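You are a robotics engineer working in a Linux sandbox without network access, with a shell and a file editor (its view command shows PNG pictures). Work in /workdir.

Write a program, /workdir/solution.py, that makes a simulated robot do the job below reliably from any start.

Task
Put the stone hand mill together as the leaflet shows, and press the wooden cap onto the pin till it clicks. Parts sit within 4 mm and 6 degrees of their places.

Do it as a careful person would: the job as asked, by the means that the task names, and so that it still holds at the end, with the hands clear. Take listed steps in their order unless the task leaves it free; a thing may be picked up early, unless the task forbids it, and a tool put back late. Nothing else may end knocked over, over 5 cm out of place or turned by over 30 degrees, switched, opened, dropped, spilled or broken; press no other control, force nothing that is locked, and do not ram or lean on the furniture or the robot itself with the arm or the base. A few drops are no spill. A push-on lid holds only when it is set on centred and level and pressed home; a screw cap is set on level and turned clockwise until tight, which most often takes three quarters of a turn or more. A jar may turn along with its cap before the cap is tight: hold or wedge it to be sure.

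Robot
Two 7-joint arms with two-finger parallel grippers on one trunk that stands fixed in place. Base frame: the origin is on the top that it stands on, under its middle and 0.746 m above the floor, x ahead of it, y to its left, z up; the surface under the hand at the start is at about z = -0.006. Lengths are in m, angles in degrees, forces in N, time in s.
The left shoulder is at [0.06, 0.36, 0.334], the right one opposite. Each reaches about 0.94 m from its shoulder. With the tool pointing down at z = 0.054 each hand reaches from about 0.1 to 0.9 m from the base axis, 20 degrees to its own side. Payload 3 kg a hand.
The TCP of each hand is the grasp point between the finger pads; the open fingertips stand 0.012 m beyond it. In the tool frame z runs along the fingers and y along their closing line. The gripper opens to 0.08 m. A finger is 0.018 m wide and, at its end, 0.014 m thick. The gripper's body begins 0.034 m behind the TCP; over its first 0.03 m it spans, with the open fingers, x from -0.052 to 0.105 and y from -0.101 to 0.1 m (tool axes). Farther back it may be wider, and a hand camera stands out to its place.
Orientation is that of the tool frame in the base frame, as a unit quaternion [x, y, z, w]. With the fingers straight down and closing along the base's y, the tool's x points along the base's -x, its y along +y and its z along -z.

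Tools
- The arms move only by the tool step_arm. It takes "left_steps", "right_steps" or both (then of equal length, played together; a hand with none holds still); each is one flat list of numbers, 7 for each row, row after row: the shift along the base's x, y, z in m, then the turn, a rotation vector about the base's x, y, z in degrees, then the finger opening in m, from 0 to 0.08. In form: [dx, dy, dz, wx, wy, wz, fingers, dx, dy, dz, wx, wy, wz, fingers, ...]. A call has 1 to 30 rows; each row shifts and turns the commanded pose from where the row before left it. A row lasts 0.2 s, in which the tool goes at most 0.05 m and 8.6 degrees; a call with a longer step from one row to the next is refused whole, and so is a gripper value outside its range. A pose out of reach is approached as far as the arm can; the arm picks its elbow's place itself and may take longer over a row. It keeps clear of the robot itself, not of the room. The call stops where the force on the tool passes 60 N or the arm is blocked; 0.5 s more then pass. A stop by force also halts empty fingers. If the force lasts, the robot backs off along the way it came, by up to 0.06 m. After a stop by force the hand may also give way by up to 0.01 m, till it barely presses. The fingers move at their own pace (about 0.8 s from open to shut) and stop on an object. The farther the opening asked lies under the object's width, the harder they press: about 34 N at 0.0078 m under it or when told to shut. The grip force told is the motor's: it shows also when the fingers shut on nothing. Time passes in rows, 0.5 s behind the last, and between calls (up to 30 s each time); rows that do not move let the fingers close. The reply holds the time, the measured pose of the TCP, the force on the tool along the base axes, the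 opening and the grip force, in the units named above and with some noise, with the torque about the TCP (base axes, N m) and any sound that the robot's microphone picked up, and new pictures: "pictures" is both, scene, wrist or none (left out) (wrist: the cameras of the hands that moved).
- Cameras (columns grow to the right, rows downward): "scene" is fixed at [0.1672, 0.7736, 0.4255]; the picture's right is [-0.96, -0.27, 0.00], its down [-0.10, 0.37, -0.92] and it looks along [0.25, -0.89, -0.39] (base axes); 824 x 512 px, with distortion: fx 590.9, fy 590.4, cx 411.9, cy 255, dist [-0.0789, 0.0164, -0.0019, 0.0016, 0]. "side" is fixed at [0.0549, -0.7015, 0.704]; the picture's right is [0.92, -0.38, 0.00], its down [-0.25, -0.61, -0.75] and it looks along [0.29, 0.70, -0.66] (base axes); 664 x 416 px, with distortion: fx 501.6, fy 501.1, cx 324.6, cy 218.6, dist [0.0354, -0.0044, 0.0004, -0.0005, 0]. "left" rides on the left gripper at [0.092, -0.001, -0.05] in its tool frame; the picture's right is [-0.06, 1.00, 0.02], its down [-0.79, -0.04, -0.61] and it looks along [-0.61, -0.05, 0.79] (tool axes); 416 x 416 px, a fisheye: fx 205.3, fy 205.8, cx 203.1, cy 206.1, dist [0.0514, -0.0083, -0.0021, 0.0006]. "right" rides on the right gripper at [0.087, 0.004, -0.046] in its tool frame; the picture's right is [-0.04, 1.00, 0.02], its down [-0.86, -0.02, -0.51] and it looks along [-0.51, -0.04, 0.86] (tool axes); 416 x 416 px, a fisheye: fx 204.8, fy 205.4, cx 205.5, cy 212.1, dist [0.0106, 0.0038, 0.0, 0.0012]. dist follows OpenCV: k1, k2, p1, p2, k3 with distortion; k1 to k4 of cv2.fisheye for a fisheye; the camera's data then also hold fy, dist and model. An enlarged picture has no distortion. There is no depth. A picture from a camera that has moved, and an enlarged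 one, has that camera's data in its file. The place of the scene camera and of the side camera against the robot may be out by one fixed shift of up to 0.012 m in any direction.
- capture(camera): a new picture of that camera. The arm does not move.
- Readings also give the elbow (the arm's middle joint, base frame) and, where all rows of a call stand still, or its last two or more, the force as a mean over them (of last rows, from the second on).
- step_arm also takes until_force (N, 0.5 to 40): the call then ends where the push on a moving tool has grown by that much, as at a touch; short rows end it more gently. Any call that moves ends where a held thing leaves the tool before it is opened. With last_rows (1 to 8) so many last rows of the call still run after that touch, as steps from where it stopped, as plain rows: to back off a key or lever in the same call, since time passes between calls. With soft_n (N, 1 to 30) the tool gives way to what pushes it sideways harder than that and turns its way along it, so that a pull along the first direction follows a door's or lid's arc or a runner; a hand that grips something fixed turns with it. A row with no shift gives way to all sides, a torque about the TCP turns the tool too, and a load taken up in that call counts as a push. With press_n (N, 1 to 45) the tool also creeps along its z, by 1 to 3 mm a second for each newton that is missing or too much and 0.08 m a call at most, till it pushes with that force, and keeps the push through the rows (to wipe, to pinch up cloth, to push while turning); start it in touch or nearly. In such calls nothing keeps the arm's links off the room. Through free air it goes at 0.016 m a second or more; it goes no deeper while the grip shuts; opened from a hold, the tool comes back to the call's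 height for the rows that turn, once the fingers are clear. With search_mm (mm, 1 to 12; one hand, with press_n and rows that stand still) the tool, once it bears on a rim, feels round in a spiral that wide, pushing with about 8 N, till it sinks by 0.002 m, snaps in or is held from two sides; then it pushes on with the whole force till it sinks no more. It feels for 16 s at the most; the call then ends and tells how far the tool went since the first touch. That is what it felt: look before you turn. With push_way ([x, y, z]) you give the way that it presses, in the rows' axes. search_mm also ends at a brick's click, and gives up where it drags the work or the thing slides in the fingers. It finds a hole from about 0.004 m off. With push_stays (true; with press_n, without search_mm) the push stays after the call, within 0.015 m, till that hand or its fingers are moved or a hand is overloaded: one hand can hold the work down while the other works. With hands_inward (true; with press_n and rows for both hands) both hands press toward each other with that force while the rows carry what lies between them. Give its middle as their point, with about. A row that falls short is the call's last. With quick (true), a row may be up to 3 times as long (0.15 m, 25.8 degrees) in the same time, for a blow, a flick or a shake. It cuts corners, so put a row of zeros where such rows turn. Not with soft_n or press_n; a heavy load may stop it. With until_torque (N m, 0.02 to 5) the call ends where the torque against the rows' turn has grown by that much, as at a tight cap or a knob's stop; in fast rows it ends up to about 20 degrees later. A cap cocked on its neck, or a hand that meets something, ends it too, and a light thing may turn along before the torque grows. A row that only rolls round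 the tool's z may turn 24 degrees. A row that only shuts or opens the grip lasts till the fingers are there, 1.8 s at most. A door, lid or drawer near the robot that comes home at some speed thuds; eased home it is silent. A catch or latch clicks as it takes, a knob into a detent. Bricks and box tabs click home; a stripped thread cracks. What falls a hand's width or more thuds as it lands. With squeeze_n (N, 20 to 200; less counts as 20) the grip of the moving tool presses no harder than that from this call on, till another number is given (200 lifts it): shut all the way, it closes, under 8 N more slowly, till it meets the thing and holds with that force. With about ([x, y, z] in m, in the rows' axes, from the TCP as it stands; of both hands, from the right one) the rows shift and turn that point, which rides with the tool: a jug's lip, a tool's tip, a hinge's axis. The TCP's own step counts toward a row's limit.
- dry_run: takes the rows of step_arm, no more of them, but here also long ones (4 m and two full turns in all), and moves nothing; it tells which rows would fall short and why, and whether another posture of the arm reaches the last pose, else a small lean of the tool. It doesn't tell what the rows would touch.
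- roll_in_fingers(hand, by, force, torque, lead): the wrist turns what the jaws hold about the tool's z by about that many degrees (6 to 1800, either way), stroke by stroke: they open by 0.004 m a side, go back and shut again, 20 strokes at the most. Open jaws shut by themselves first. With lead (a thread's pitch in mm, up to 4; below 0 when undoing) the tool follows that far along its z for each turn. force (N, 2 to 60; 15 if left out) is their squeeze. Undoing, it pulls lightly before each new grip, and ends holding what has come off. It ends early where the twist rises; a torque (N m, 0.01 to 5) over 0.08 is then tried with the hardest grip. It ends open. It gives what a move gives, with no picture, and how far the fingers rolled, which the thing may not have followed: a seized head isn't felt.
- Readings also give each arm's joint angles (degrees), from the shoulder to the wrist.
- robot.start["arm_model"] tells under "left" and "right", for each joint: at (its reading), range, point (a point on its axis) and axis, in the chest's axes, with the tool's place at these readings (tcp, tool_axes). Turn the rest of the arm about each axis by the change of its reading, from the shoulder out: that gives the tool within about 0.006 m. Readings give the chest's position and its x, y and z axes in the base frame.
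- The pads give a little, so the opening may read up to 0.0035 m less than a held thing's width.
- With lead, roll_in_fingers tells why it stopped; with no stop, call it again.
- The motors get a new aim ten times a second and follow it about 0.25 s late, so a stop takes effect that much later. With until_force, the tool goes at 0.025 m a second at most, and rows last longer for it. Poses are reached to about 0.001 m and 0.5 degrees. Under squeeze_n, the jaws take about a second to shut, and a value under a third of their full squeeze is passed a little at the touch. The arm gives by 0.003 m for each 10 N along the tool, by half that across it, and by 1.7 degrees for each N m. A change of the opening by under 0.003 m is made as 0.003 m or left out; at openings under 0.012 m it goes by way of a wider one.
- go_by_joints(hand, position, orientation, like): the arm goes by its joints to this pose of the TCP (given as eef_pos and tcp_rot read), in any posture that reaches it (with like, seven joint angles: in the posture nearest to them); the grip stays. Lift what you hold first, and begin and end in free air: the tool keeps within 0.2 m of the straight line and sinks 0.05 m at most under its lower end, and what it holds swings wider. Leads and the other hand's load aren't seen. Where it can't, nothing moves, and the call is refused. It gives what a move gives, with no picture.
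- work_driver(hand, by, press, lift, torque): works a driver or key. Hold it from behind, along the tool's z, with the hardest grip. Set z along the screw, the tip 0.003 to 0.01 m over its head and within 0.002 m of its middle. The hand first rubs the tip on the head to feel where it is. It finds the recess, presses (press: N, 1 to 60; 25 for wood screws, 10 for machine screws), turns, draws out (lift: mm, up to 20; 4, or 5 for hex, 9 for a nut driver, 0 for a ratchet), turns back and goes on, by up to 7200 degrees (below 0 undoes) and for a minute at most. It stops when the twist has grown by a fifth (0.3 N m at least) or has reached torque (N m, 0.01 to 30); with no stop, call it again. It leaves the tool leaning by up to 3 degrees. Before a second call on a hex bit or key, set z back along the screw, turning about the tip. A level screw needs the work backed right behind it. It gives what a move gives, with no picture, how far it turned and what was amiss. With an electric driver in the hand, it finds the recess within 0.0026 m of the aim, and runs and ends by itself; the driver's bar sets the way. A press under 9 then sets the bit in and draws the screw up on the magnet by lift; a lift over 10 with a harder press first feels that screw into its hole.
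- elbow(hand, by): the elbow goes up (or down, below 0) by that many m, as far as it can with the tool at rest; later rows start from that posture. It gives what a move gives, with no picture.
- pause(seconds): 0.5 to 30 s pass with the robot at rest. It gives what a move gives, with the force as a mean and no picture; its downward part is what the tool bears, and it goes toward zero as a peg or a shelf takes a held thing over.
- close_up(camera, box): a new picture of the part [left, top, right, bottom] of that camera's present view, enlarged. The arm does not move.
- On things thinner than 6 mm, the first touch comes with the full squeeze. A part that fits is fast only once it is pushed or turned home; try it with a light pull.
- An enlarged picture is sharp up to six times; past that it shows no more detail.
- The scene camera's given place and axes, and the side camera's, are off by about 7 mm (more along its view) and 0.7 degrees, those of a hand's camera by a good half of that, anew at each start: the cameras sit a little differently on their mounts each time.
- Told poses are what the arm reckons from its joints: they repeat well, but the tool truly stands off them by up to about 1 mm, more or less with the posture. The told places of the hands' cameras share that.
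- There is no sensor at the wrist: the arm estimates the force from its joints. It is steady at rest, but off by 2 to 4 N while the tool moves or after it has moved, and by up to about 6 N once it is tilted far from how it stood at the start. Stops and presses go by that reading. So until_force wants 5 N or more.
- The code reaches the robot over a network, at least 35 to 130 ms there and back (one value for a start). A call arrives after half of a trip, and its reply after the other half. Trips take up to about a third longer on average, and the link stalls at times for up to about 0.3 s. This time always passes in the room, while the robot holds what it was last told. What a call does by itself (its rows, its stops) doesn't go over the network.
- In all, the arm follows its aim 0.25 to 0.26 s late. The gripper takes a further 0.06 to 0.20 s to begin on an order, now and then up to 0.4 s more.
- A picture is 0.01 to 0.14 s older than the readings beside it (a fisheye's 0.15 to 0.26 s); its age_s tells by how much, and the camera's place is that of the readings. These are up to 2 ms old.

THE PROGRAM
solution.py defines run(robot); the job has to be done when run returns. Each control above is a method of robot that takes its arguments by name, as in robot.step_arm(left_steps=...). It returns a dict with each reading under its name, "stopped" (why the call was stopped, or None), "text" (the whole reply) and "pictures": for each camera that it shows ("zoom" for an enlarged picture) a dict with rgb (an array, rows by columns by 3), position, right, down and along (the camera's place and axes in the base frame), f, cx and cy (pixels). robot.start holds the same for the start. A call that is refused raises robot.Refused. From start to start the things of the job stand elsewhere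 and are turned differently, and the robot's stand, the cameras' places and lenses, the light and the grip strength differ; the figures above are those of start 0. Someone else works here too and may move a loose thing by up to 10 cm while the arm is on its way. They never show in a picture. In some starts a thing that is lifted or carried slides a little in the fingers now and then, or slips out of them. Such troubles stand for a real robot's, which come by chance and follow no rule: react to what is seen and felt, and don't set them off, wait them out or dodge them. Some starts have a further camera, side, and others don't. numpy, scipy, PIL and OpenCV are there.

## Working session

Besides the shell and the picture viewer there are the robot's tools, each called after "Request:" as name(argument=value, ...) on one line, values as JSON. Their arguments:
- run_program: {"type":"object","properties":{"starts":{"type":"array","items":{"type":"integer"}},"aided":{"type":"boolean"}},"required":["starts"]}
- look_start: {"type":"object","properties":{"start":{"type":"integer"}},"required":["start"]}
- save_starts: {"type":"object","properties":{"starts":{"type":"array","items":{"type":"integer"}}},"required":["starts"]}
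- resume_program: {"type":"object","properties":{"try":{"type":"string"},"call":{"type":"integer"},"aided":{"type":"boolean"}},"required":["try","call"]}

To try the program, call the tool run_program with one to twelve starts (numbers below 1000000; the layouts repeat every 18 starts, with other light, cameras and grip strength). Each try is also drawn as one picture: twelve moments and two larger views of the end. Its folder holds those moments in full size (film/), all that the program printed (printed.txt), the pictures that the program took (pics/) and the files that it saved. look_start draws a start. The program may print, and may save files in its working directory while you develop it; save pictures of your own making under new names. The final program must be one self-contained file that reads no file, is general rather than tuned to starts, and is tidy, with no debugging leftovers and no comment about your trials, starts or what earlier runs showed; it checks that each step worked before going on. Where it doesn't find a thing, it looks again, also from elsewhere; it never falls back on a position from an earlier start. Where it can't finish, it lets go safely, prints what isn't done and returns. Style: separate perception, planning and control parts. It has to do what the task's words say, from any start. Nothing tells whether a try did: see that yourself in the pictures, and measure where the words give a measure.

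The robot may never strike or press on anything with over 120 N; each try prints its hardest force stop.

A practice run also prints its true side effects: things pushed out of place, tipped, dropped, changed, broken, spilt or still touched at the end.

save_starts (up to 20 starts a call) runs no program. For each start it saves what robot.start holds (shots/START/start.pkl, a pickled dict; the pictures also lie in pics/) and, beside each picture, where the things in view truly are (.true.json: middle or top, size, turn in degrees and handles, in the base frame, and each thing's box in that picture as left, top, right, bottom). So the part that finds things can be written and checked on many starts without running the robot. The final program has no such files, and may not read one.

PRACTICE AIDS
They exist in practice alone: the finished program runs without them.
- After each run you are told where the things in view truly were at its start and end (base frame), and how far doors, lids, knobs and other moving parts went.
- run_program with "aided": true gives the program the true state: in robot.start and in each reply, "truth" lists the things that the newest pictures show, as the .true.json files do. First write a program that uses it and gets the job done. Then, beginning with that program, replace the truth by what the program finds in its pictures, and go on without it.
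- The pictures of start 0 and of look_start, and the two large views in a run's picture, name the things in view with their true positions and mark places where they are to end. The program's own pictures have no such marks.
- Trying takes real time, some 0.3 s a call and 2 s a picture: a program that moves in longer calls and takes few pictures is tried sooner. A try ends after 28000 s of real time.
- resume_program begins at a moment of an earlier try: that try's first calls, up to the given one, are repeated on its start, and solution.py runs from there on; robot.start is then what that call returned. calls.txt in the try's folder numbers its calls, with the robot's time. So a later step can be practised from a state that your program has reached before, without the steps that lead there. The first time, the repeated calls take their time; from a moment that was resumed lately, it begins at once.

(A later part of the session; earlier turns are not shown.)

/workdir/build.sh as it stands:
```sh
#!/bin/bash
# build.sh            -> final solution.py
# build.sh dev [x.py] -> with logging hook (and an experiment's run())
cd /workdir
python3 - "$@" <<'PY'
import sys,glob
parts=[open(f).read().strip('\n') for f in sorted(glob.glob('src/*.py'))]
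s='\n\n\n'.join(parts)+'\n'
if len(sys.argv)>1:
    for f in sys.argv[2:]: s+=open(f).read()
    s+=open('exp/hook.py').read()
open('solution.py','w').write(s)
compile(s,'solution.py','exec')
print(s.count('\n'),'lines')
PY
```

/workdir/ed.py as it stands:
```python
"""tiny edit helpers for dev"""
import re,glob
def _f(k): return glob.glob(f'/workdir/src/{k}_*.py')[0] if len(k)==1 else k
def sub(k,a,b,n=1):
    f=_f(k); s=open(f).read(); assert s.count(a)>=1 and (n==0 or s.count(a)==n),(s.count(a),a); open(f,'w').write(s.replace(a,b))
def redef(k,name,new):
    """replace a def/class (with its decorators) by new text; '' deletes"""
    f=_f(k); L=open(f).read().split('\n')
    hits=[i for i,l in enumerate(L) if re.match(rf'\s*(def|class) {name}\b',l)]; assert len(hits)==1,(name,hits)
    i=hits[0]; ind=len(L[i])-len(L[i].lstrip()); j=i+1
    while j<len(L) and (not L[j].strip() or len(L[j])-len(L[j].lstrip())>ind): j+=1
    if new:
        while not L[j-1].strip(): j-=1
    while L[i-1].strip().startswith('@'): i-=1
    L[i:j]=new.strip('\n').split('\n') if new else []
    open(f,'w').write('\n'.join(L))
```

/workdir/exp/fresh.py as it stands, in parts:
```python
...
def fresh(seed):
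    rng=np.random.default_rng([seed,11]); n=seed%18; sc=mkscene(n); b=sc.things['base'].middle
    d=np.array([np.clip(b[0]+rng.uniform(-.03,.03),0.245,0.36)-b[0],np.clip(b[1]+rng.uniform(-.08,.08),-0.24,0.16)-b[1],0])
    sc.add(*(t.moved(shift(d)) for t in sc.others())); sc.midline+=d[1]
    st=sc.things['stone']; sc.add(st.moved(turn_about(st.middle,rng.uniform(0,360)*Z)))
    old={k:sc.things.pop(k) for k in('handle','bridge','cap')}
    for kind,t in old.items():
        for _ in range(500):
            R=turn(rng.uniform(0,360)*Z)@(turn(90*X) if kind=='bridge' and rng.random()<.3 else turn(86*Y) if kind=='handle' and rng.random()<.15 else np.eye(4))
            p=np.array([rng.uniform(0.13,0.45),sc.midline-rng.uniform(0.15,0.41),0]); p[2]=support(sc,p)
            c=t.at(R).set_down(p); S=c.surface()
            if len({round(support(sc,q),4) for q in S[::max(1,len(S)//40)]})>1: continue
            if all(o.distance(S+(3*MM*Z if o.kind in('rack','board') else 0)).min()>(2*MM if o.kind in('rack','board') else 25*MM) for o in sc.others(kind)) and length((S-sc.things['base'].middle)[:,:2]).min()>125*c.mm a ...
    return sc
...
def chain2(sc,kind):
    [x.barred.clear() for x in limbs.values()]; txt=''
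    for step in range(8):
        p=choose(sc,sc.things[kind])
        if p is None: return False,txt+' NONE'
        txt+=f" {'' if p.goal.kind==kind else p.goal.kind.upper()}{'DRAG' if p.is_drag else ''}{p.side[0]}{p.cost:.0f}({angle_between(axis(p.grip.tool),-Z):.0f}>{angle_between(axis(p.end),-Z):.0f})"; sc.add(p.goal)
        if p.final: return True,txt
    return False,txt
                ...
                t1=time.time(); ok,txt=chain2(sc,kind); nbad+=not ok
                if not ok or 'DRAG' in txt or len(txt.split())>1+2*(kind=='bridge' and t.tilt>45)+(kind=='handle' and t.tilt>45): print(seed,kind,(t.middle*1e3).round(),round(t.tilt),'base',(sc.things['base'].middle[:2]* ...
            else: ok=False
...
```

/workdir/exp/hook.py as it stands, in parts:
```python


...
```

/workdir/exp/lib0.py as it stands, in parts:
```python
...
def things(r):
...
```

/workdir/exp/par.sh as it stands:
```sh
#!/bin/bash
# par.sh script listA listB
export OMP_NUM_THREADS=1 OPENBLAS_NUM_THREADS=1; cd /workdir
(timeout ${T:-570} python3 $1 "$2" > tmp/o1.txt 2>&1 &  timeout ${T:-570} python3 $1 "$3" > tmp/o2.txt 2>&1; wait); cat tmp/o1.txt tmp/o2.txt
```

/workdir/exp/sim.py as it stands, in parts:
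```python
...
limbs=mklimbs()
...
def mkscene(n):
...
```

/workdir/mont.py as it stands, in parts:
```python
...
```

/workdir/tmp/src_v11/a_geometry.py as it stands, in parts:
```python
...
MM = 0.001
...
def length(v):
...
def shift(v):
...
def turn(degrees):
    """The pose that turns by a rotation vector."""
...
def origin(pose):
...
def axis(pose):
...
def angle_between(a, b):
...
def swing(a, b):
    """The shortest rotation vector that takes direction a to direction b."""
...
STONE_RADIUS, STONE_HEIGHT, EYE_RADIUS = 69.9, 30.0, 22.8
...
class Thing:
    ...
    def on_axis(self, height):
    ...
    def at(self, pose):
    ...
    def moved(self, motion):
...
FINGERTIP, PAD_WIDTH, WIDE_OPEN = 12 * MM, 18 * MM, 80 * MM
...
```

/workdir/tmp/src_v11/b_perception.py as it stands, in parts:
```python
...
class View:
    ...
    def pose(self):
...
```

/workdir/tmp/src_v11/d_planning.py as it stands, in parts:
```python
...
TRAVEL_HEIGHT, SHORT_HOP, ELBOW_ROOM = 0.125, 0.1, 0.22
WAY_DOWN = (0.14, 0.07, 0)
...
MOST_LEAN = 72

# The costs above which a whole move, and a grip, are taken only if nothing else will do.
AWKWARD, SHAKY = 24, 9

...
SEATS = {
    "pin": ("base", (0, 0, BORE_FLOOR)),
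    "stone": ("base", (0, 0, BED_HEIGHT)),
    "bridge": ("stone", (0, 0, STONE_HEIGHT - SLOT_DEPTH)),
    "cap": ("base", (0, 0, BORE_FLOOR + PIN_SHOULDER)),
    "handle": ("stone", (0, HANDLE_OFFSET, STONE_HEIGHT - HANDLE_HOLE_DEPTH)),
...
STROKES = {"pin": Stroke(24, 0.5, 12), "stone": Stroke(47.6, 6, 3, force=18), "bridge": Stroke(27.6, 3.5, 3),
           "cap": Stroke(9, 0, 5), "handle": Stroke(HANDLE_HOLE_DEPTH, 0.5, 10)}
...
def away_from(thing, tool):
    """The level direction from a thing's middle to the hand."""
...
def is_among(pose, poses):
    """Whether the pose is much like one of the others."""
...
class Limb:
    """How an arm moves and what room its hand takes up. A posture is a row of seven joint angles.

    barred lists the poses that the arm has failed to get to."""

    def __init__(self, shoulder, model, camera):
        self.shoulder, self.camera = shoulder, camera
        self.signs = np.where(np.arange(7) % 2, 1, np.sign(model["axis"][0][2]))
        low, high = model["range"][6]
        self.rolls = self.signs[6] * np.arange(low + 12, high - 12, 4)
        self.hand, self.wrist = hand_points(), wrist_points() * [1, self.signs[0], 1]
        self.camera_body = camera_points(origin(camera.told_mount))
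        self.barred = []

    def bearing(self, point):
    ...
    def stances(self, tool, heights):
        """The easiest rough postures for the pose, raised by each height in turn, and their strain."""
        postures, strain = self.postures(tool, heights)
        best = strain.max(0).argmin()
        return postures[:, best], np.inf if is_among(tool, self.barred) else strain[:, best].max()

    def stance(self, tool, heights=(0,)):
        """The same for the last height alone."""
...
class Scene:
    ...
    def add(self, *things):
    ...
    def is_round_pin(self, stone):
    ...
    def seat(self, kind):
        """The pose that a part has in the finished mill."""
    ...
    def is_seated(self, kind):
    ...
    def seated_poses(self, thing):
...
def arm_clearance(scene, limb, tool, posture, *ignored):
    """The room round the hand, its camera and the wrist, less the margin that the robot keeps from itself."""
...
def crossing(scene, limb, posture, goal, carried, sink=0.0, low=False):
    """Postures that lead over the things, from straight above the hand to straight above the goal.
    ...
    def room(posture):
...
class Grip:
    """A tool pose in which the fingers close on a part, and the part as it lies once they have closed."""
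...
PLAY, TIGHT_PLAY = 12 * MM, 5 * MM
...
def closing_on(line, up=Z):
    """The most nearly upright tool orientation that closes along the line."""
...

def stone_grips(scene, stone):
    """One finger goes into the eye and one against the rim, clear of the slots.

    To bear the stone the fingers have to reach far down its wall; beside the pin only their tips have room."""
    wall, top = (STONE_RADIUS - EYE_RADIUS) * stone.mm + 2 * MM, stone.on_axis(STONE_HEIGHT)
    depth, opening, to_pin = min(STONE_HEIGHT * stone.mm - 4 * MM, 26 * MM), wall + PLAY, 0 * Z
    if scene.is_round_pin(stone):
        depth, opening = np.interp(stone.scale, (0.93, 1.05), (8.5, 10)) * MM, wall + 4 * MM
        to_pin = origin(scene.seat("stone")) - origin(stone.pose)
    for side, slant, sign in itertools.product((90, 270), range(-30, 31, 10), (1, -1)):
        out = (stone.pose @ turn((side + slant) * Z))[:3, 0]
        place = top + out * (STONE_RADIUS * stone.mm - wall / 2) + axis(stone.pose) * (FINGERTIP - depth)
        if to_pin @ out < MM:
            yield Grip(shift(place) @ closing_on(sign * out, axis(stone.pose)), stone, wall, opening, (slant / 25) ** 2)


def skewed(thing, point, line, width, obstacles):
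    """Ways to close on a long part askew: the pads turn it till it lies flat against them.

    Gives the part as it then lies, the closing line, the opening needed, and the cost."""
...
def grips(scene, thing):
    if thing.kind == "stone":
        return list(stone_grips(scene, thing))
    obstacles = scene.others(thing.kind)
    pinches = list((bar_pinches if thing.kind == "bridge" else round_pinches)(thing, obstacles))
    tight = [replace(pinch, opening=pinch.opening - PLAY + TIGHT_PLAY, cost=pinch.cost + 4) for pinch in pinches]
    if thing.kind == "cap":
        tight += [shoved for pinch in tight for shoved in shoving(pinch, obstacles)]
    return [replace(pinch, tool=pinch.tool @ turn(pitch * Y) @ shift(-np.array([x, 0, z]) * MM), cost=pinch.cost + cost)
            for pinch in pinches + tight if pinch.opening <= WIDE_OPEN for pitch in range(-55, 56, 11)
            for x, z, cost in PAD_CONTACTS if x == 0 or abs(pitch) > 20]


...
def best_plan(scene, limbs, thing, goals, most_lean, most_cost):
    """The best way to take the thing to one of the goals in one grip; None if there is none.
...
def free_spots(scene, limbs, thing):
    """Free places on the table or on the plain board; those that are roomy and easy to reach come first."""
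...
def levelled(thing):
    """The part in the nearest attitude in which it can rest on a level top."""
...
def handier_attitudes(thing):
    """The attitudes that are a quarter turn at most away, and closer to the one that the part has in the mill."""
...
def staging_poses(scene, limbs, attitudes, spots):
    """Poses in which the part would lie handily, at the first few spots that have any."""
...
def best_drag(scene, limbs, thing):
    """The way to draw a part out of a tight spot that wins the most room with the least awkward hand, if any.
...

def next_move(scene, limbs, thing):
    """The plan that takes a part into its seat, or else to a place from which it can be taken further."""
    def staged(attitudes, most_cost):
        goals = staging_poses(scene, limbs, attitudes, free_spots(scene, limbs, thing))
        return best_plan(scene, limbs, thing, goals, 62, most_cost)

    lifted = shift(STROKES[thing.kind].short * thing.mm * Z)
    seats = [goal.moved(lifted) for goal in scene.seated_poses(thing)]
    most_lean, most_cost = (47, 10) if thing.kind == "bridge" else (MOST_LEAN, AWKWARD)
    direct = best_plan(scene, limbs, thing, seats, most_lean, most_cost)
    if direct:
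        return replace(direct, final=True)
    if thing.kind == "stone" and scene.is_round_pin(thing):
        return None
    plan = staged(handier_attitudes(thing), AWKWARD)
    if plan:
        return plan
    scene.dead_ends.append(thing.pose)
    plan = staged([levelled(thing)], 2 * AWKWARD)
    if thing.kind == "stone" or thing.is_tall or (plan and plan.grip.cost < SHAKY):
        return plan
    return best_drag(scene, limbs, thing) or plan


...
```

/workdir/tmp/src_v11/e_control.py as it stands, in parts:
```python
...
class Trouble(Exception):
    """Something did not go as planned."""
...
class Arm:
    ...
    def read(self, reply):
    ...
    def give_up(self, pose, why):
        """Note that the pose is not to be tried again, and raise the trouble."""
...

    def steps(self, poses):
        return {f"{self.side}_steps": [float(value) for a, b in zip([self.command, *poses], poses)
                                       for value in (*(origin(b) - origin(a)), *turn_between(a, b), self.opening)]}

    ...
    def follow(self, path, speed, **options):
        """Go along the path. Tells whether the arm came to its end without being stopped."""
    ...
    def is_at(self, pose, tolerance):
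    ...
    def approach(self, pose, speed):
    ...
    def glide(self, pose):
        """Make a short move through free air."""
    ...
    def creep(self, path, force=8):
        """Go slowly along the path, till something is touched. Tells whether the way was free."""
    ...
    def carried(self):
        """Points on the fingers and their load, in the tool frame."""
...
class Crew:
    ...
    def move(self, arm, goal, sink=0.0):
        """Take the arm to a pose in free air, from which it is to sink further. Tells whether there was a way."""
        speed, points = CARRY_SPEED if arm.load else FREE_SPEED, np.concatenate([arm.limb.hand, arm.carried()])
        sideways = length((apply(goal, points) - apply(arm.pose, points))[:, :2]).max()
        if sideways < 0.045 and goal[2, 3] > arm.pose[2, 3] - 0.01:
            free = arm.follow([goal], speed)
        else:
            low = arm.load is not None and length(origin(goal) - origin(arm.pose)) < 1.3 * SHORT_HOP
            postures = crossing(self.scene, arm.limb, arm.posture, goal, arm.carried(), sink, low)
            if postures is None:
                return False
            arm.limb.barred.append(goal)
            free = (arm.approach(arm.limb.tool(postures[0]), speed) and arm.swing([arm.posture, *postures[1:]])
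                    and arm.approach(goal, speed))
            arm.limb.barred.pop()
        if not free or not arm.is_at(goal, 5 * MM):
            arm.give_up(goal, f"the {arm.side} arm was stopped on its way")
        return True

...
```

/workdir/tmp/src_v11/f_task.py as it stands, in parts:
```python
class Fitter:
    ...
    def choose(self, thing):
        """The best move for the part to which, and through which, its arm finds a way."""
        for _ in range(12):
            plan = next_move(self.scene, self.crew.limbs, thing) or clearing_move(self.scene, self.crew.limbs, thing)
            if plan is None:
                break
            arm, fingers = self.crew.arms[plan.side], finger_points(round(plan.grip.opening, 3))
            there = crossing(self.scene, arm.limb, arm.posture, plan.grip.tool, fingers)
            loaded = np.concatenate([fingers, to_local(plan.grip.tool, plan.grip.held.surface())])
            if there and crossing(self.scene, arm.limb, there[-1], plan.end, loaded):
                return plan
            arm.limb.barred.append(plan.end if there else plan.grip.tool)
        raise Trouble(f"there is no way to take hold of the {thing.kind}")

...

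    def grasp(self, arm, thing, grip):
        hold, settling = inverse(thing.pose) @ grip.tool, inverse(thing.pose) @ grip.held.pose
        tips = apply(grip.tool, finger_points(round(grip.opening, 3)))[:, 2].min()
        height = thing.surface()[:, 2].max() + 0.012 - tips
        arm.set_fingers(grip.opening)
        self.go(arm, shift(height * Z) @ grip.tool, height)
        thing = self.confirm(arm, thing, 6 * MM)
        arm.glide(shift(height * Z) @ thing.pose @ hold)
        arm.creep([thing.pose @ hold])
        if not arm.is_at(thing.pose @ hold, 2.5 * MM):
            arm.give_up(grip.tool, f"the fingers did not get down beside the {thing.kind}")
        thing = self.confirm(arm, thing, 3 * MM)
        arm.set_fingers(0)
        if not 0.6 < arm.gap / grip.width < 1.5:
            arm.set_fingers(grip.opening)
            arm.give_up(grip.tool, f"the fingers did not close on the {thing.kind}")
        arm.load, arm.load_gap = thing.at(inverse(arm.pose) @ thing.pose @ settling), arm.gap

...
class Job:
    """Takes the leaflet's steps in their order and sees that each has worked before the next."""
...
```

```bash
cd /workdir && kill -- -$(cat /tmp/bash_jobs.1000/d861af40bea1/pid); cat > tmp/e1.py <<'E'
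exec(open('ed.py').read())
redef('d','stone_grips','''
def stone_grips(scene, stone):
    """One finger goes into the eye and one against the rim, clear of the slots.

    To bear the stone the fingers have to reach far down its wall; beside the pin only their tips have room."""
    wall, top = (STONE_RADIUS - EYE_RADIUS) * stone.mm + 2 * MM, stone.on_axis(STONE_HEIGHT)
    depth, opening = min(STONE_HEIGHT * stone.mm - 4 * MM, 26 * MM), wall + PLAY
    to_pin, pitches = 0 * Z, (0, 10, -10, 20, -20)
    if scene.is_round_pin(stone):
        depth, opening = np.interp(stone.scale, (0.93, 1.05), (8.5, 10)) * MM, wall + 4 * MM
        to_pin, pitches = origin(scene.seat("stone")) - origin(stone.pose), (0,)
    for side, slant, sign, pitch in itertools.product((90, 270), range(-30, 31, 10), (1, -1), pitches):
        out, up = (stone.pose @ turn((side + slant) * Z))[:3, 0], axis(stone.pose)
        reach = FINGERTIP * np.cos(np.radians(pitch)) + PAD_WIDTH / 2 * abs(np.sin(np.radians(pitch)))
        place = top + out * (STONE_RADIUS * stone.mm - wall / 2) + up * (reach - depth)
        if to_pin @ out < MM:
            tool = shift(place) @ closing_on(sign * out, up) @ turn(pitch * Y)
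            yield Grip(tool, stone, wall, opening, (slant / 25) ** 2 + 6 * (pitch != 0))
''')
sub('d','''    barred lists the poses that the arm has failed to get to."""''','''    barred lists the poses that the arm has failed to get to, fumbled those in which a grip has failed."""''')
sub('d','''        self.barred = []
''','''        self.barred, self.fumbled = [], []
''')
sub('d','''is_among(tool, self.barred) else''','''is_among(tool, self.barred + self.fumbled) else''')
sub('e','''    def steps(self, poses):''','''    def fumble(self, pose, why):
        """Note that a grip in this pose is to be tried again only as a last resort, and raise the trouble."""
        self.limb.fumbled.append(pose)
        raise Trouble(why)

    def steps(self, poses):''')
sub('e','''        if sideways < 0.045 and goal[2, 3] > arm.pose[2, 3] - 0.01:
            free = arm.follow([goal], speed)
        else:
            low = arm.load is not None and length(origin(goal) - origin(arm.pose)) < 1.3 * SHORT_HOP
            postures = crossing(self.scene, arm.limb, arm.posture, goal, arm.carried(), sink, low)
            if postures is None:
                return False
            arm.limb.barred.append(goal)
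            free = (arm.approach(arm.limb.tool(postures[0]), speed) and arm.swing([arm.posture, *postures[1:]])
                    and arm.approach(goal, speed))
            arm.limb.barred.pop()
''','''        if sideways < 0.045 and goal[2, 3] > arm.pose[2, 3] - 0.01:
            free = arm.follow([goal], speed)
        else:
            low = arm.load is not None and length(origin(goal) - origin(arm.pose)) < 1.3 * SHORT_HOP
            postures = crossing(self.scene, arm.limb, arm.posture, goal, arm.carried(), sink, low)
            if postures is None:
                return False
            try:
                free = (arm.approach(arm.limb.tool(postures[0]), speed) and arm.swing([arm.posture, *postures[1:]])
                        and arm.approach(goal, speed))
            except arm.robot.Refused:
                free = False
''')
sub('f','''            if plan is None:
                break
''','''            if plan is None:
                for limb in self.crew.limbs.values():
                    limb.fumbled.clear()
                break
''')
sub('f','''    def grasp(self, arm, thing, grip):''','''    def straddle(self, arm, tool, height):
        """Lower the open fingers round a part, a little to one side if a tip catches. Tells whether they got down."""
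        for aside in (0, 1.5, -1.5):
            goal = tool @ shift(aside * MM * Y)
            arm.glide(shift(height * Z) @ goal)
            arm.creep([goal])
            if arm.is_at(goal, 2.5 * MM):
                return True
        return False

    def grasp(self, arm, thing, grip):''')
sub('f','''        arm.glide(shift(height * Z) @ thing.pose @ hold)
        arm.creep([thing.pose @ hold])
        if not arm.is_at(thing.pose @ hold, 2.5 * MM):
            arm.give_up(grip.tool, f"the fingers did not get down beside the {thing.kind}")''','''        if not self.straddle(arm, thing.pose @ hold, height):
            arm.fumble(grip.tool, f"the fingers did not get down beside the {thing.kind}")''')
sub('f','''arm.give_up(grip.tool, f"the fingers did not close''','''arm.fumble(grip.tool, f"the fingers did not close''')
E
python3 tmp/e1.py && ./build.sh && cat exp/off.py | head -20; cat > tmp/t1.py <<'E'
__name__='x'
exec(open('exp/fresh.py').read())
for seed in (58,68,130,133):
    sc=fresh(seed); sc.add(sc.things['pin'].at(sc.seat('pin'))); t0=time.time(); print(seed,chain2(sc,'stone'),time.time()-t0)
sc=fresh(35); sc.add(sc.things['pin'].at(sc.seat('pin'))); chain2(sc,'stone'); g=sc.things['stone']; sc.add(g.moved(shift(-6*g.mm*Z)))
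p=next_move(sc,limbs,sc.things['bridge']); sc.add(p.goal); t=p.goal
seats=[g.moved(shift(3.5*t.mm*Z)) for g in sc.seated_poses(t)]
p=best_plan(sc,limbs,t,seats,47,40); print(p and (p.side,p.cost,angle_between(axis(p.end),-Z)))
E
time python3 tmp/t1.py
```

```text
2302 lines
import sys,pickle,time,glob; sys.path.insert(0,'/workdir')
exec('\n'.join(open(f).read() for f in sorted(glob.glob('/workdir/src/*.py'))))
from mont import montage
from tools_truth import truth
np.set_printoptions(suppress=True,linewidth=200,precision=4)
def draw(view,things,obs=(),k=2):
    im=view.picture['rgb'].astype(np.float32); im=np.clip(im*(120/np.median(im.mean(2)+1))**0.7,0,255).astype(np.uint8)
    im=cv2.resize(im,None,fx=k,fy=k,interpolation=cv2.INTER_CUBIC)
    for t in things:
        p,_=visible_outline(t,view,[o for o in obs if o is not t])
        for u in view.project(p): cv2.circle(im,tuple(np.round(((u+.5)*k-.5)*8).astype(int)),8,(0,255,0),-1,cv2.LINE_AA,3)
    return im
def desc(t): return 'None' if t is None else f"{t.kind} o={np.round(origin(t.pose)*1e3,1)} mid={np.round(t.middle*1e3,1)} yaw={heading(t.pose[:3,0]):.1f} tilt={t.tilt:.1f} s={t.scale:.4f} score={t.score:.2f}"
def load(run):
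    L=pickle.load(open(f'/workdir/runs/{run}/log.pkl','rb')); cams={}; V=[]
    for z in L:
        key=z['told_mount'].tobytes()
        if key not in cams:
            c=HandCamera.__new__(HandCamera); c.lens=dict(z['lens'],rgb=np.zeros((416,416,3))); c.told_mount=z['told_mount']; c.correction=z['correction']; cams[key]=c
        v=View(z,cams[key],z['gap']); v.tag=z['tag']; V.append(v)
58 (True, ' r11(20>20)') 0.5616915225982666
68 (True, ' r8(10>10)') 0.4168722629547119
130 (True, ' r12(20>20)') 0.45348405838012695
133 (True, ' r10(10>10)') 0.38692545890808105
None
real	0m44.902s
user	0m44.995s
sys	0m0.060s
```

```bash
cd /workdir && cat > tmp/e2.py <<'E'
exec(open('ed.py').read())
sub('d','''def next_move(scene, limbs, thing):''','''def admits_bridge(scene, limbs, stone):
    """Whether a hand could get to the slot of the stone as it lies."""
    for limb, sign, pitch in itertools.product(limbs.values(), (1, -1), (0, 22, -22)):
        tool = shift(stone.on_axis(STONE_HEIGHT)) @ closing_on(sign * stone.pose[:3, 1]) @ turn(pitch * Y)
        posture, strain = limb.stance(tool, WAY_DOWN)
        if strain < 4 and arm_clearance(scene, limb, tool, posture, *SEATS) > 0.012:
            return True
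    return False


def next_move(scene, limbs, thing):''')
sub('d','''    most_lean, most_cost = (47, 10) if''','''    if thing.kind == "stone":
        seats = [seat for seat in seats if admits_bridge(scene, limbs, seat)] or seats
    most_lean, most_cost = (47, 10) if''')
E
python3 tmp/e2.py; ./build.sh; cat > tmp/t1.py <<'E'
__name__='x'
exec(open('exp/fresh.py').read())
for name,sc in [('f35',fresh(35))]+[(n,mkscene(n)) for n in range(18)]:
    st=sc.things['stone']; print(name,''.join('+' if admits_bridge(sc,limbs,g.moved(shift(6*MM*Z))) else '.' for g in sc.seated_poses(st)))
E
python3 tmp/t1.py; python3 exp/fresh.py "([35],None)"; cat exp/mock.py | head -70
```

```text
2314 lines
f35 ++++++++++++++++++++++++
0 ++++++++++++++++++++++++
1 ++++++++++++++++++++++++
2 ++++++++++++++++++++++++
3 ++++++++++++++++++++++++
4 ++++++++++++++++++++++++
5 ++++++++++++++++++++++++
6 ++++++++++++++++++++++++
7 ++++++++++++++++++++++++
8 ++++++++++++++++++++++++
9 ++++++++++++++++++++++++
10 ++++++++++++++++++++++++
11 ++++++++++++++++++++++++
12 ++++++++++++++++++++++++
13 ++++++++++++++++++++++++
14 ++++++++++++++++++++++++
15 ++++++++++++++++++++++++
16 ++++++++++++++++++++++++
17 ++++++++++++++++++++++++
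35 bridge [ 411. -635.    4.] 0 base [ 255. -240.]  r1(0>0) r1(0>0) r1(0>0) r1(0>0) r1(0>0) r1(0>0) r1(0>0) r1(0>0) FAIL 48
bad 1 of 1
exec(open('exp/sim.py').read().split("if __name__")[0])
import traceback
class Fake:
    class Refused(Exception): pass
    def __init__(s,n,W):
        s.start=pickle.load(open(f'shots/{n}/start.pkl','rb')); s.W=W; s.L=mklimbs(); s.notes=[]; s.pics=0; s.calls=0
        s.q={k:np.array(s.start[k+'_joint angles']) for k in s.L}; s.T={k:s.L[k].tool(s.q[k]) for k in s.L}; s.gap={k:0.08 for k in s.L}; s.held={}
    def note(s,t):
        t=t+'@'+'/'.join(f.name for f in traceback.extract_stack() if f.name in('grasp','insert','set_down','park','survey','calibrate','close_views','press_cap','release','raise_hands','find_base'))
        if t not in s.notes: s.notes.append(t)
    def reply(s,stopped=None,text=''):
        r=dict(stopped=stopped,text=text,clock=0); s.calls+=1
        for k in s.L: r.update({k+'_eef_pos':origin(s.T[k]).copy(),k+'_tcp_rot':Rotation.from_matrix(s.T[k][:3,:3]).as_quat(),k+'_finger_gap':s.gap[k],k+'_wrist_force':[0,0,0],k+'_joint angles':s.q[k]})
        return r
    def put(s,k,q):
        l=s.L[k]; s.q[k]=q; s.T[k]=T=l.tool(q)
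        if k in s.held: s.W.add(s.held[k].moved(T))
        P=apply(T,l.body(q))
        for o in s.W.others():
            near=P[length(P-o.middle)<o.extent]
            if len(near) and o.distance(near).min()<0.001: s.note(f'{k[0]} hits {o.kind}')
        if s.W.clearance(P,*s.W.things)<-0.005: s.note(f'{k[0]} edge')
        if abs(swivel(l,q))>25: s.note(f'{k[0]} swivel')
        R=np.array(model[k]['range'])
        if ((q<R[:,0])|(q>R[:,1])).any(): s.note(f'{k[0]} limit{np.flatnonzero((q<R[:,0])|(q>R[:,1]))+1}')
    def step_arm(s,**a):
        k='left' if 'left_steps' in a else 'right'; rows=np.reshape(a[k+'_steps'],(-1,7)); T=s.T[k]
        assert len(rows)<=30 and length(rows[:,:3]).max()<=0.05 and length(rows[:,3:6]).max()<=8.6 and 0<=rows[0,6]<=0.08
        for i,r in enumerate(rows):
            T=shift(r[:3])@turn_about(origin(T),r[3:6])@T
            if i%4==3 or i==len(rows)-1: s.put(k,s.L[k].settle(T,s.q[k],False))
        g=rows[-1,6]
        if g==0 and k not in s.held and s.gap[k]>0:
            o=min((s.W.things[x] for x in SEATS),key=lambda o:o.distance(origin(T)[None])[0])
            s.gap[k]=0
            if o.distance(origin(T)[None])[0]<0.015: s.held[k]=EXPECT[0].moved(inverse(T)); s.gap[k]=EXPECT[1]
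        elif g>0:
            h=s.held.pop(k,None); s.gap[k]=g
            if h and h.kind=='bridge' and s.W.is_over_bed(s.W.things['bridge']): s.W.add(s.W.things['bridge'].moved(shift(-0.0035*Z)))
        if 'until_force' in a and s.gap[k]==0: return s.reply('force','heard: snap')
        return s.reply()
    def go_by_joints(s,hand,position,orientation,like):
        for q in joint_line([s.q[hand],np.array(like)],4): s.put(hand,q)
        return s.reply()
    def pause(s,seconds): return s.reply()
    def pic(s,k):
        s.pics+=1; P=s.T[k]@s.L[k].camera.told_mount
        return dict(S0['pictures'][k],position=origin(P),right=P[:3,0],down=P[:3,1],along=P[:3,2])
    def capture(s,camera): return dict(pictures={camera:s.pic(camera)})
    def close_up(s,camera,box): return dict(pictures={'zoom':s.pic(camera)})
EXPECT=[None,0]; _pick=Fitter.grasp
def _pk(self,arm,thing,grip): EXPECT[:]=grip.held,grip.width; STEPS.append(thing.kind[0]+arm.side[0].upper()); return _pick(self,arm,thing,grip)
Fitter.grasp=_pk
_lo=lookout
def lookout(scene,limb,entry,load,gap):
    p=_lo(scene,limb,entry,load,gap); v=limb.camera.preview(p,gap)
    STEPS[-1]+=f"({length((origin(p)-origin(entry))[:2])*1e3:.0f}:"+','.join(f"{v.shows(landmarks(scene.things[n],load.kind),[load.moved(p),*scene.others(n)]).mean():.1f}" for n in TAKERS[load.kind])+')'
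    return p
def true(kind,views=None):
    t=W.things[kind]
    if views is not None and sum(len(visible_outline(t,v,W.others(kind))[0])>=8 for v in views)<min(2,max(len(views),1)): return replace(t,score=0)
    return replace(t,score=0.8)
overview=lambda v,s:[true('base'),true('leaflet')]
calibrate=lambda cam,v,c,r,k:W.things['base'].on_axis(BED_HEIGHT)[2]
measure_base=lambda f,v:true('base')
find_board=lambda v,sp,s,o:[true(k) for k in('board','rack') if k in W.things]
candidates=lambda kind,sc,sp,v,o=(),count=1:[t for t in [true(kind,v)] if t.score]
identify=refine=lambda g,v,o:true(g.kind,v)
track=find_held=lambda t,v,o:true(t.kind,[v])
def trial(n,world):
```

```bash
cd /workdir && cat > tmp/e2.py <<'E'
exec(open('ed.py').read())
redef('d','admits_bridge','')
sub('d','''    if thing.kind == "stone":
        seats = [seat for seat in seats if admits_bridge(scene, limbs, seat)] or seats
''','')
E
python3 tmp/e2.py; ./build.sh; cat > tmp/t1.py <<'E'
__name__='x'
exec(open('exp/fresh.py').read())
sc=fresh(35); sc.add(sc.things['pin'].at(sc.seat('pin'))); chain2(sc,'stone'); g=sc.things['stone']; sc.add(g.moved(shift(-6*g.mm*Z))); stone=sc.things['stone']
for (s,limb), sign, pitch in itertools.product(limbs.items(), (1, -1), (0, 11,-11,22, -22,33,-33)):
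    tool = shift(stone.on_axis(STONE_HEIGHT+6)) @ closing_on(sign * stone.pose[:3, 1]) @ turn(pitch * Y)
    posture, strain = limb.stance(tool, WAY_DOWN); c=arm_clearance(sc, limb, tool, posture, *SEATS)
    if strain<np.inf and c>0.005: print(s,sign,pitch,strain.round(1),round(c,3))
print(np.array(list(free_spots(sc,limbs,sc.things['bridge']))[:10]))
E
python3 tmp/t1.py
```

```text
2302 lines
left 1 0 0.2 0.026
left 1 11 0.5 0.019
left 1 -11 0.2 0.023
left 1 22 1.3 0.027
left 1 -22 0.9 0.022
left 1 33 2.2 0.03
left -1 0 1.3 0.026
left -1 11 1.2 0.023
left -1 -11 1.7 0.019
left -1 22 1.5 0.022
left -1 -22 2.5 0.03
left -1 -33 3.4 0.03
[[ 0.265  -0.0611  0.0057]
 [ 0.265   0.0156  0.0057]
 [ 0.365  -0.3678 -0.005 ]
 [ 0.34    0.1689 -0.005 ]
 [ 0.415  -0.5978 -0.005 ]
 [ 0.265   0.1689 -0.005 ]
 [ 0.29   -0.6744 -0.005 ]
 [ 0.415   0.1433 -0.005 ]
 [ 0.365  -0.6489 -0.005 ]
 [ 0.39    0.22   -0.005 ]]
```

```bash
cd /workdir && cat > exp/fresh2.py <<'E'
import sys
src=open('exp/fresh.py').read().replace("np.clip(b[1]+rng.uniform(-.08,.08),-0.24,0.16)","rng.choice([-1,1])*rng.uniform(0.14,0.28)").replace("0.245,0.36","0.27,0.36").replace("or 'DRAG' in txt or len(txt.split())>1+","or len(txt.split())>2+")
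exec(src)
E
T=570 exp/par.sh exp/fresh2.py "(range(200,236),None)" "(range(236,272),None)"
```

```text
200 bridge [ 193. -186.    2.] 0 base [283. 199.]  l1(0>0) l0(0>0) l0(0>0) l0(0>0) l0(0>0) l0(0>0) l0(0>0) l0(0>0) FAIL 58
221 stone [243. 469.  24.] 0 base [270. 203.]  NONE FAIL 1
248 bridge [140. -79.   1.] 0 base [270. 178.]  l9(11>11) l0(0>0) l0(0>0) l0(0>0) l0(0>0) l0(0>0) l0(0>0) l0(0>0) FAIL 57
```

```bash
cd /workdir && cat > tmp/e3.py <<'E'
exec(open('ed.py').read())
redef('d','next_move','''
def next_move(scene, limbs, thing):
    """The plan that takes a part into its seat, or else to a place from which it can be taken further."""
    def staged(attitudes, spots, most_cost):
        return best_plan(scene, limbs, thing, staging_poses(scene, limbs, attitudes, spots), 62, most_cost)

    lifted = shift(STROKES[thing.kind].short * thing.mm * Z)
    seats = [goal.moved(lifted) for goal in scene.seated_poses(thing)]
    most_lean, most_cost = (47, 10) if thing.kind == "bridge" else (MOST_LEAN, AWKWARD)
    direct = best_plan(scene, limbs, thing, seats, most_lean, most_cost)
    if direct:
        return replace(direct, final=True)
    if thing.kind == "stone" and scene.is_round_pin(thing):
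        return None
    free = list(free_spots(scene, limbs, thing))
    plan = staged(handier_attitudes(thing), free, AWKWARD)
    if plan and plan.cost < EASY:
        # The part is easy to take, so it is the seat that this hand cannot get to: pass it to the other.
        return staged(handier_attitudes(thing), sorted(free, key=lambda spot: abs(spot[1]))[:2], AWKWARD) or plan
    if plan:
        return plan
    scene.dead_ends.append(thing.pose)
    plan = staged([levelled(thing)], free, 2 * AWKWARD)
    if thing.kind == "stone" or thing.is_tall or (plan and plan.grip.cost < SHAKY):
        return plan
    return best_drag(scene, limbs, thing) or plan
''')
sub('d','''# The costs above which a whole move, and a grip, are taken only if nothing else will do.
AWKWARD, SHAKY = 24, 9''','''# The cost of an easy move, and those above which a move, and a grip, are taken only if nothing else will do.
EASY, AWKWARD, SHAKY = 3, 24, 9''')
E
python3 tmp/e3.py; ./build.sh; T=560 exp/par.sh exp/fresh2.py "([200],None)" "([248],None)"; timeout 200 python3 exp/fresh.py "([35],None)"
```

```text
2305 lines
bad 0 of 1
248 bridge [140. -79.   1.] 0 base [270. 178.]  l9(11>11) l0(0>0) r2(0>0)  16
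bad 0 of 1
35 bridge [ 411. -635.    4.] 0 base [ 255. -240.]  r0(0>0) l2(0>0)  8
bad 0 of 1
```

```bash
cd /workdir && exp/par.sh exp/mock.py "range(9)" "[*range(9,18),24]" | cut -c1-220; cat > tmp/force.py <<'E'

_sg = stone_grips
_N = itertools.count()
def stone_grips(scene, stone):
    for g in _sg(scene, stone):
        if scene.is_round_pin(stone):
            yield replace(g, tool=shift(2.8 * MM * away_from(stone, g.tool)) @ g.tool)
        elif angle_between(axis(g.tool), -Z) > 15:
            yield g
Job.open_steps = lambda self: [k for k in ("pin", "stone") if not self.scene.is_seated(k)]
Job.MOST_TROUBLES = 5
E
./build.sh dev exp/trace.py tmp/force.py
```

```text
0 pL(12:1.0) sR(12:0.4) sR bR(25:0.8,1.0) cR(0:1.0) hL(12:1.0) | The mill is assembled. | [] 107p 296c 10s
1 pL(12:1.0) sR(12:0.4) sR bR(25:0.8,1.0) cL(0:1.0) hL(12:1.0) | The mill is assembled. | [] 107p 295c 17s
2 pL(12:1.0) sR(12:0.4) sR bL(25:0.7,1.0) cL(0:1.0) hL(12:1.0) | The mill is assembled. | ['r edge@raise_hands', 'r edge@find_base/park'] 107p 301c 10s
3 pL(12:1.0) sR(12:0.5) sR bL bL(40:1.0,1.0) cR(0:1.0) hR(12:1.0) | The mill is assembled. | [] 114p 333c 17s
4 pR(12:1.0) sR(12:0.4) sR bR(25:0.7,1.0) cL(12:1.0) hL(12:1.0) | The mill is assembled. | [] 107p 296c 16s
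5 pL(12:1.0) sR(0:0.4) sR bR bL bL bR(25:0.7,1.0) cL(0:1.0) hR(12:1.0) | The mill is assembled. | ['r edge@raise_hands', 'r edge@find_base'] 128p 402c 34s
6 pL(12:1.0) sR(12:0.5) sR bR bR(25:0.8,1.0) cL(12:1.0) hR(12:1.0) | The mill is assembled. | [] 114p 326c 24s
7 pL(12:1.0) sR(12:0.4) sR bL bR bL(25:0.8,1.0) cL(0:1.0) hL(12:1.0) | The mill is assembled. | ['r edge@raise_hands', 'r edge@find_base/park'] 121p 366c 48s
8 pR(12:1.0) sR(12:0.4) sR bR(25:0.6,1.0) cL(12:1.0) hL(12:1.0) | The mill is assembled. | [] 107p 294c 20s
9 pL(12:1.0) sR(12:0.4) sR bL bL(40:0.9,1.0) cR(0:1.0) hR(12:1.0) | The mill is assembled. | [] 114p 329c 16s
10 pR(12:1.0) sL(12:0.4) sL bR(40:0.8,1.0) cR(12:1.0) hL hL(0:1.0) | The mill is assembled. | [] 114p 331c 23s
11 pR(12:1.0) sR(12:0.4) sR bR(25:0.8,1.0) cL(12:1.0) hR(12:1.0) | The mill is assembled. | [] 107p 294c 22s
12 pR(12:1.0) sR(12:0.4) sR bR(40:0.9,1.0) cR(0:1.0) hR(0:1.0) | The mill is assembled. | [] 107p 290c 8s
13 pL(12:1.0) sR(12:0.4) sR bL(40:0.9,1.0) cL(0:1.0) hL(12:1.0) | The mill is assembled. | [] 107p 298c 15s
14 pL(12:1.0) sR(12:0.4) sR bL(25:0.9,1.0) cL(0:1.0) hR(12:1.0) | The mill is assembled. | [] 107p 302c 10s
15 pL(12:1.0) sR(12:0.4) sR bL(40:0.9,1.0) cL(0:1.0) hL(12:1.0) | The mill is assembled. | [] 107p 297c 11s
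16 pR(12:1.0) sR(12:0.4) sR bL(40:0.9,1.0) cR(0:1.0) hL(12:1.0) | The mill is assembled. | [] 107p 295c 10s
17 pR(12:1.0) sL(12:0.4) sL bR bL(25:0.8,1.0) cR(12:1.0) hL(0:1.0) | The mill is assembled. | [] 114p 347c 21s
24 pL(12:1.0) sR(12:0.5) sR bR bR bL bL(40:1.0,1.0) cL(12:1.0) hR(12:1.0) | Trouble: the fingers did not meet the bridge. Trouble: the fingers did not meet the bridge. Trouble: the fingers did not meet the bridge. Troubl
2413 lines
```

Request:
run_program(starts=[22,161,164])

```text
start 22: the program ran to its end; ended at 424 s after 276 calls; force stops 0; side effects: none; picture: runs/060_start22/film.png
truly, at the start (base frame, m): stone mill base middle [0.278, 0.12, 0.02], turned -84.0 degrees; steel pivot pin middle [0.279, -0.118, 0.034], turned -134.0 degrees; upper millstone middle [0.262, 0.374, 0.016], turned 72.0 degrees; wooden bridge middle [0.144, -0.076, 0.006], turned 141.0 degrees; wooden mill handle middle [0.224, -0.274, 0.037], turned -64.0 degrees; wooden pin cap middle [0.324, -0.164, 0.012], turned 93.0 degrees; hand mill leaflet middle [0.515, 0.085, 0.124], turned -92.0 degrees; square beech board middle [0.308, 0.359, -0.004], turned -64.0 degrees; beech socket board middle [0.245, -0.151, 0.003], turned -108.0 degrees
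truly, at the end (base frame, m): stone mill base middle [0.279, 0.12, 0.02], turned -84.0 degrees; steel pivot pin middle [0.28, 0.12, 0.058], turned -135.0 degrees; upper millstone middle [0.28, 0.12, 0.058], turned 70.0 degrees; wooden bridge middle [0.144, -0.076, 0.006], turned 141.0 degrees; wooden mill handle middle [0.224, -0.274, 0.037], turned -64.0 degrees; wooden pin cap middle [0.324, -0.164, 0.012], turned 93.0 degrees
The mill is assembled.
pictures 68 cpu 80 MB 369 of which log 33

start 161: the program ran to its end; ended at 420 s after 284 calls; force stops 0; side effects: none; picture: runs/060_start161/film.png
truly, at the start (base frame, m): stone mill base middle [0.28, -0.225, 0.024], turned -115.0 degrees; steel pivot pin middle [0.309, -0.447, 0.037], turned -67.0 degrees; upper millstone middle [0.265, -0.006, 0.02], turned -155.0 degrees; wooden bridge middle [0.131, -0.567, 0.004], turned 137.0 degrees; wooden mill handle middle [0.374, -0.412, 0.041], turned -32.0 degrees; wooden pin cap middle [0.271, -0.552, 0.016], turned -45.0 degrees; beech socket board middle [0.268, -0.496, 0.007], turned -86.0 degrees; hand mill leaflet middle [0.558, -0.29, 0.127], turned -90.0 degrees; square beech board middle [0.285, -0.004, 0.0], turned -97.0 degrees
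truly, at the end (base frame, m): stone mill base middle [0.281, -0.226, 0.024], turned -116.0 degrees; steel pivot pin middle [0.282, -0.226, 0.061], turned -23.0 degrees; upper millstone middle [0.282, -0.226, 0.062], turned -135.0 degrees; wooden bridge middle [0.131, -0.567, 0.004], turned 137.0 degrees; wooden mill handle middle [0.374, -0.412, 0.041], turned -32.0 degrees; wooden pin cap middle [0.271, -0.552, 0.016], turned -45.0 degrees
The mill is assembled.
pictures 68 cpu 78 MB 387 of which log 33

start 164: the program ran to its end; ended at 406 s after 271 calls; force stops 0; side effects: none; picture: runs/060_start164/film.png
truly, at the start (base frame, m): stone mill base middle [0.313, 0.055, 0.024], turned -93.0 degrees; steel pivot pin middle [0.342, -0.153, 0.038], turned 14.0 degrees; upper millstone middle [0.347, 0.384, 0.018], turned 26.0 degrees; wooden bridge middle [0.218, -0.122, 0.013], turned -3.0 degrees; wooden mill handle middle [0.295, -0.314, 0.042], turned 152.0 degrees; wooden pin cap middle [0.18, -0.175, 0.004], turned -154.0 degrees; hand mill leaflet middle [0.558, 0.044, 0.125], turned -97.0 degrees; beech socket board middle [0.304, -0.178, 0.005], turned -85.0 degrees; square beech board middle [0.334, 0.328, -0.003], turned -87.0 degrees
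truly, at the end (base frame, m): stone mill base middle [0.313, 0.055, 0.024], turned -93.0 degrees; steel pivot pin middle [0.314, 0.055, 0.064], turned 49.0 degrees; upper millstone middle [0.314, 0.056, 0.064], turned -40.0 degrees; wooden bridge middle [0.218, -0.122, 0.013], turned -3.0 degrees; wooden mill handle middle [0.295, -0.314, 0.042], turned 152.0 degrees; wooden pin cap middle [0.18, -0.175, 0.004], turned -154.0 degrees
The mill is assembled.
pictures 68 cpu 76 MB 368 of which log 33
```

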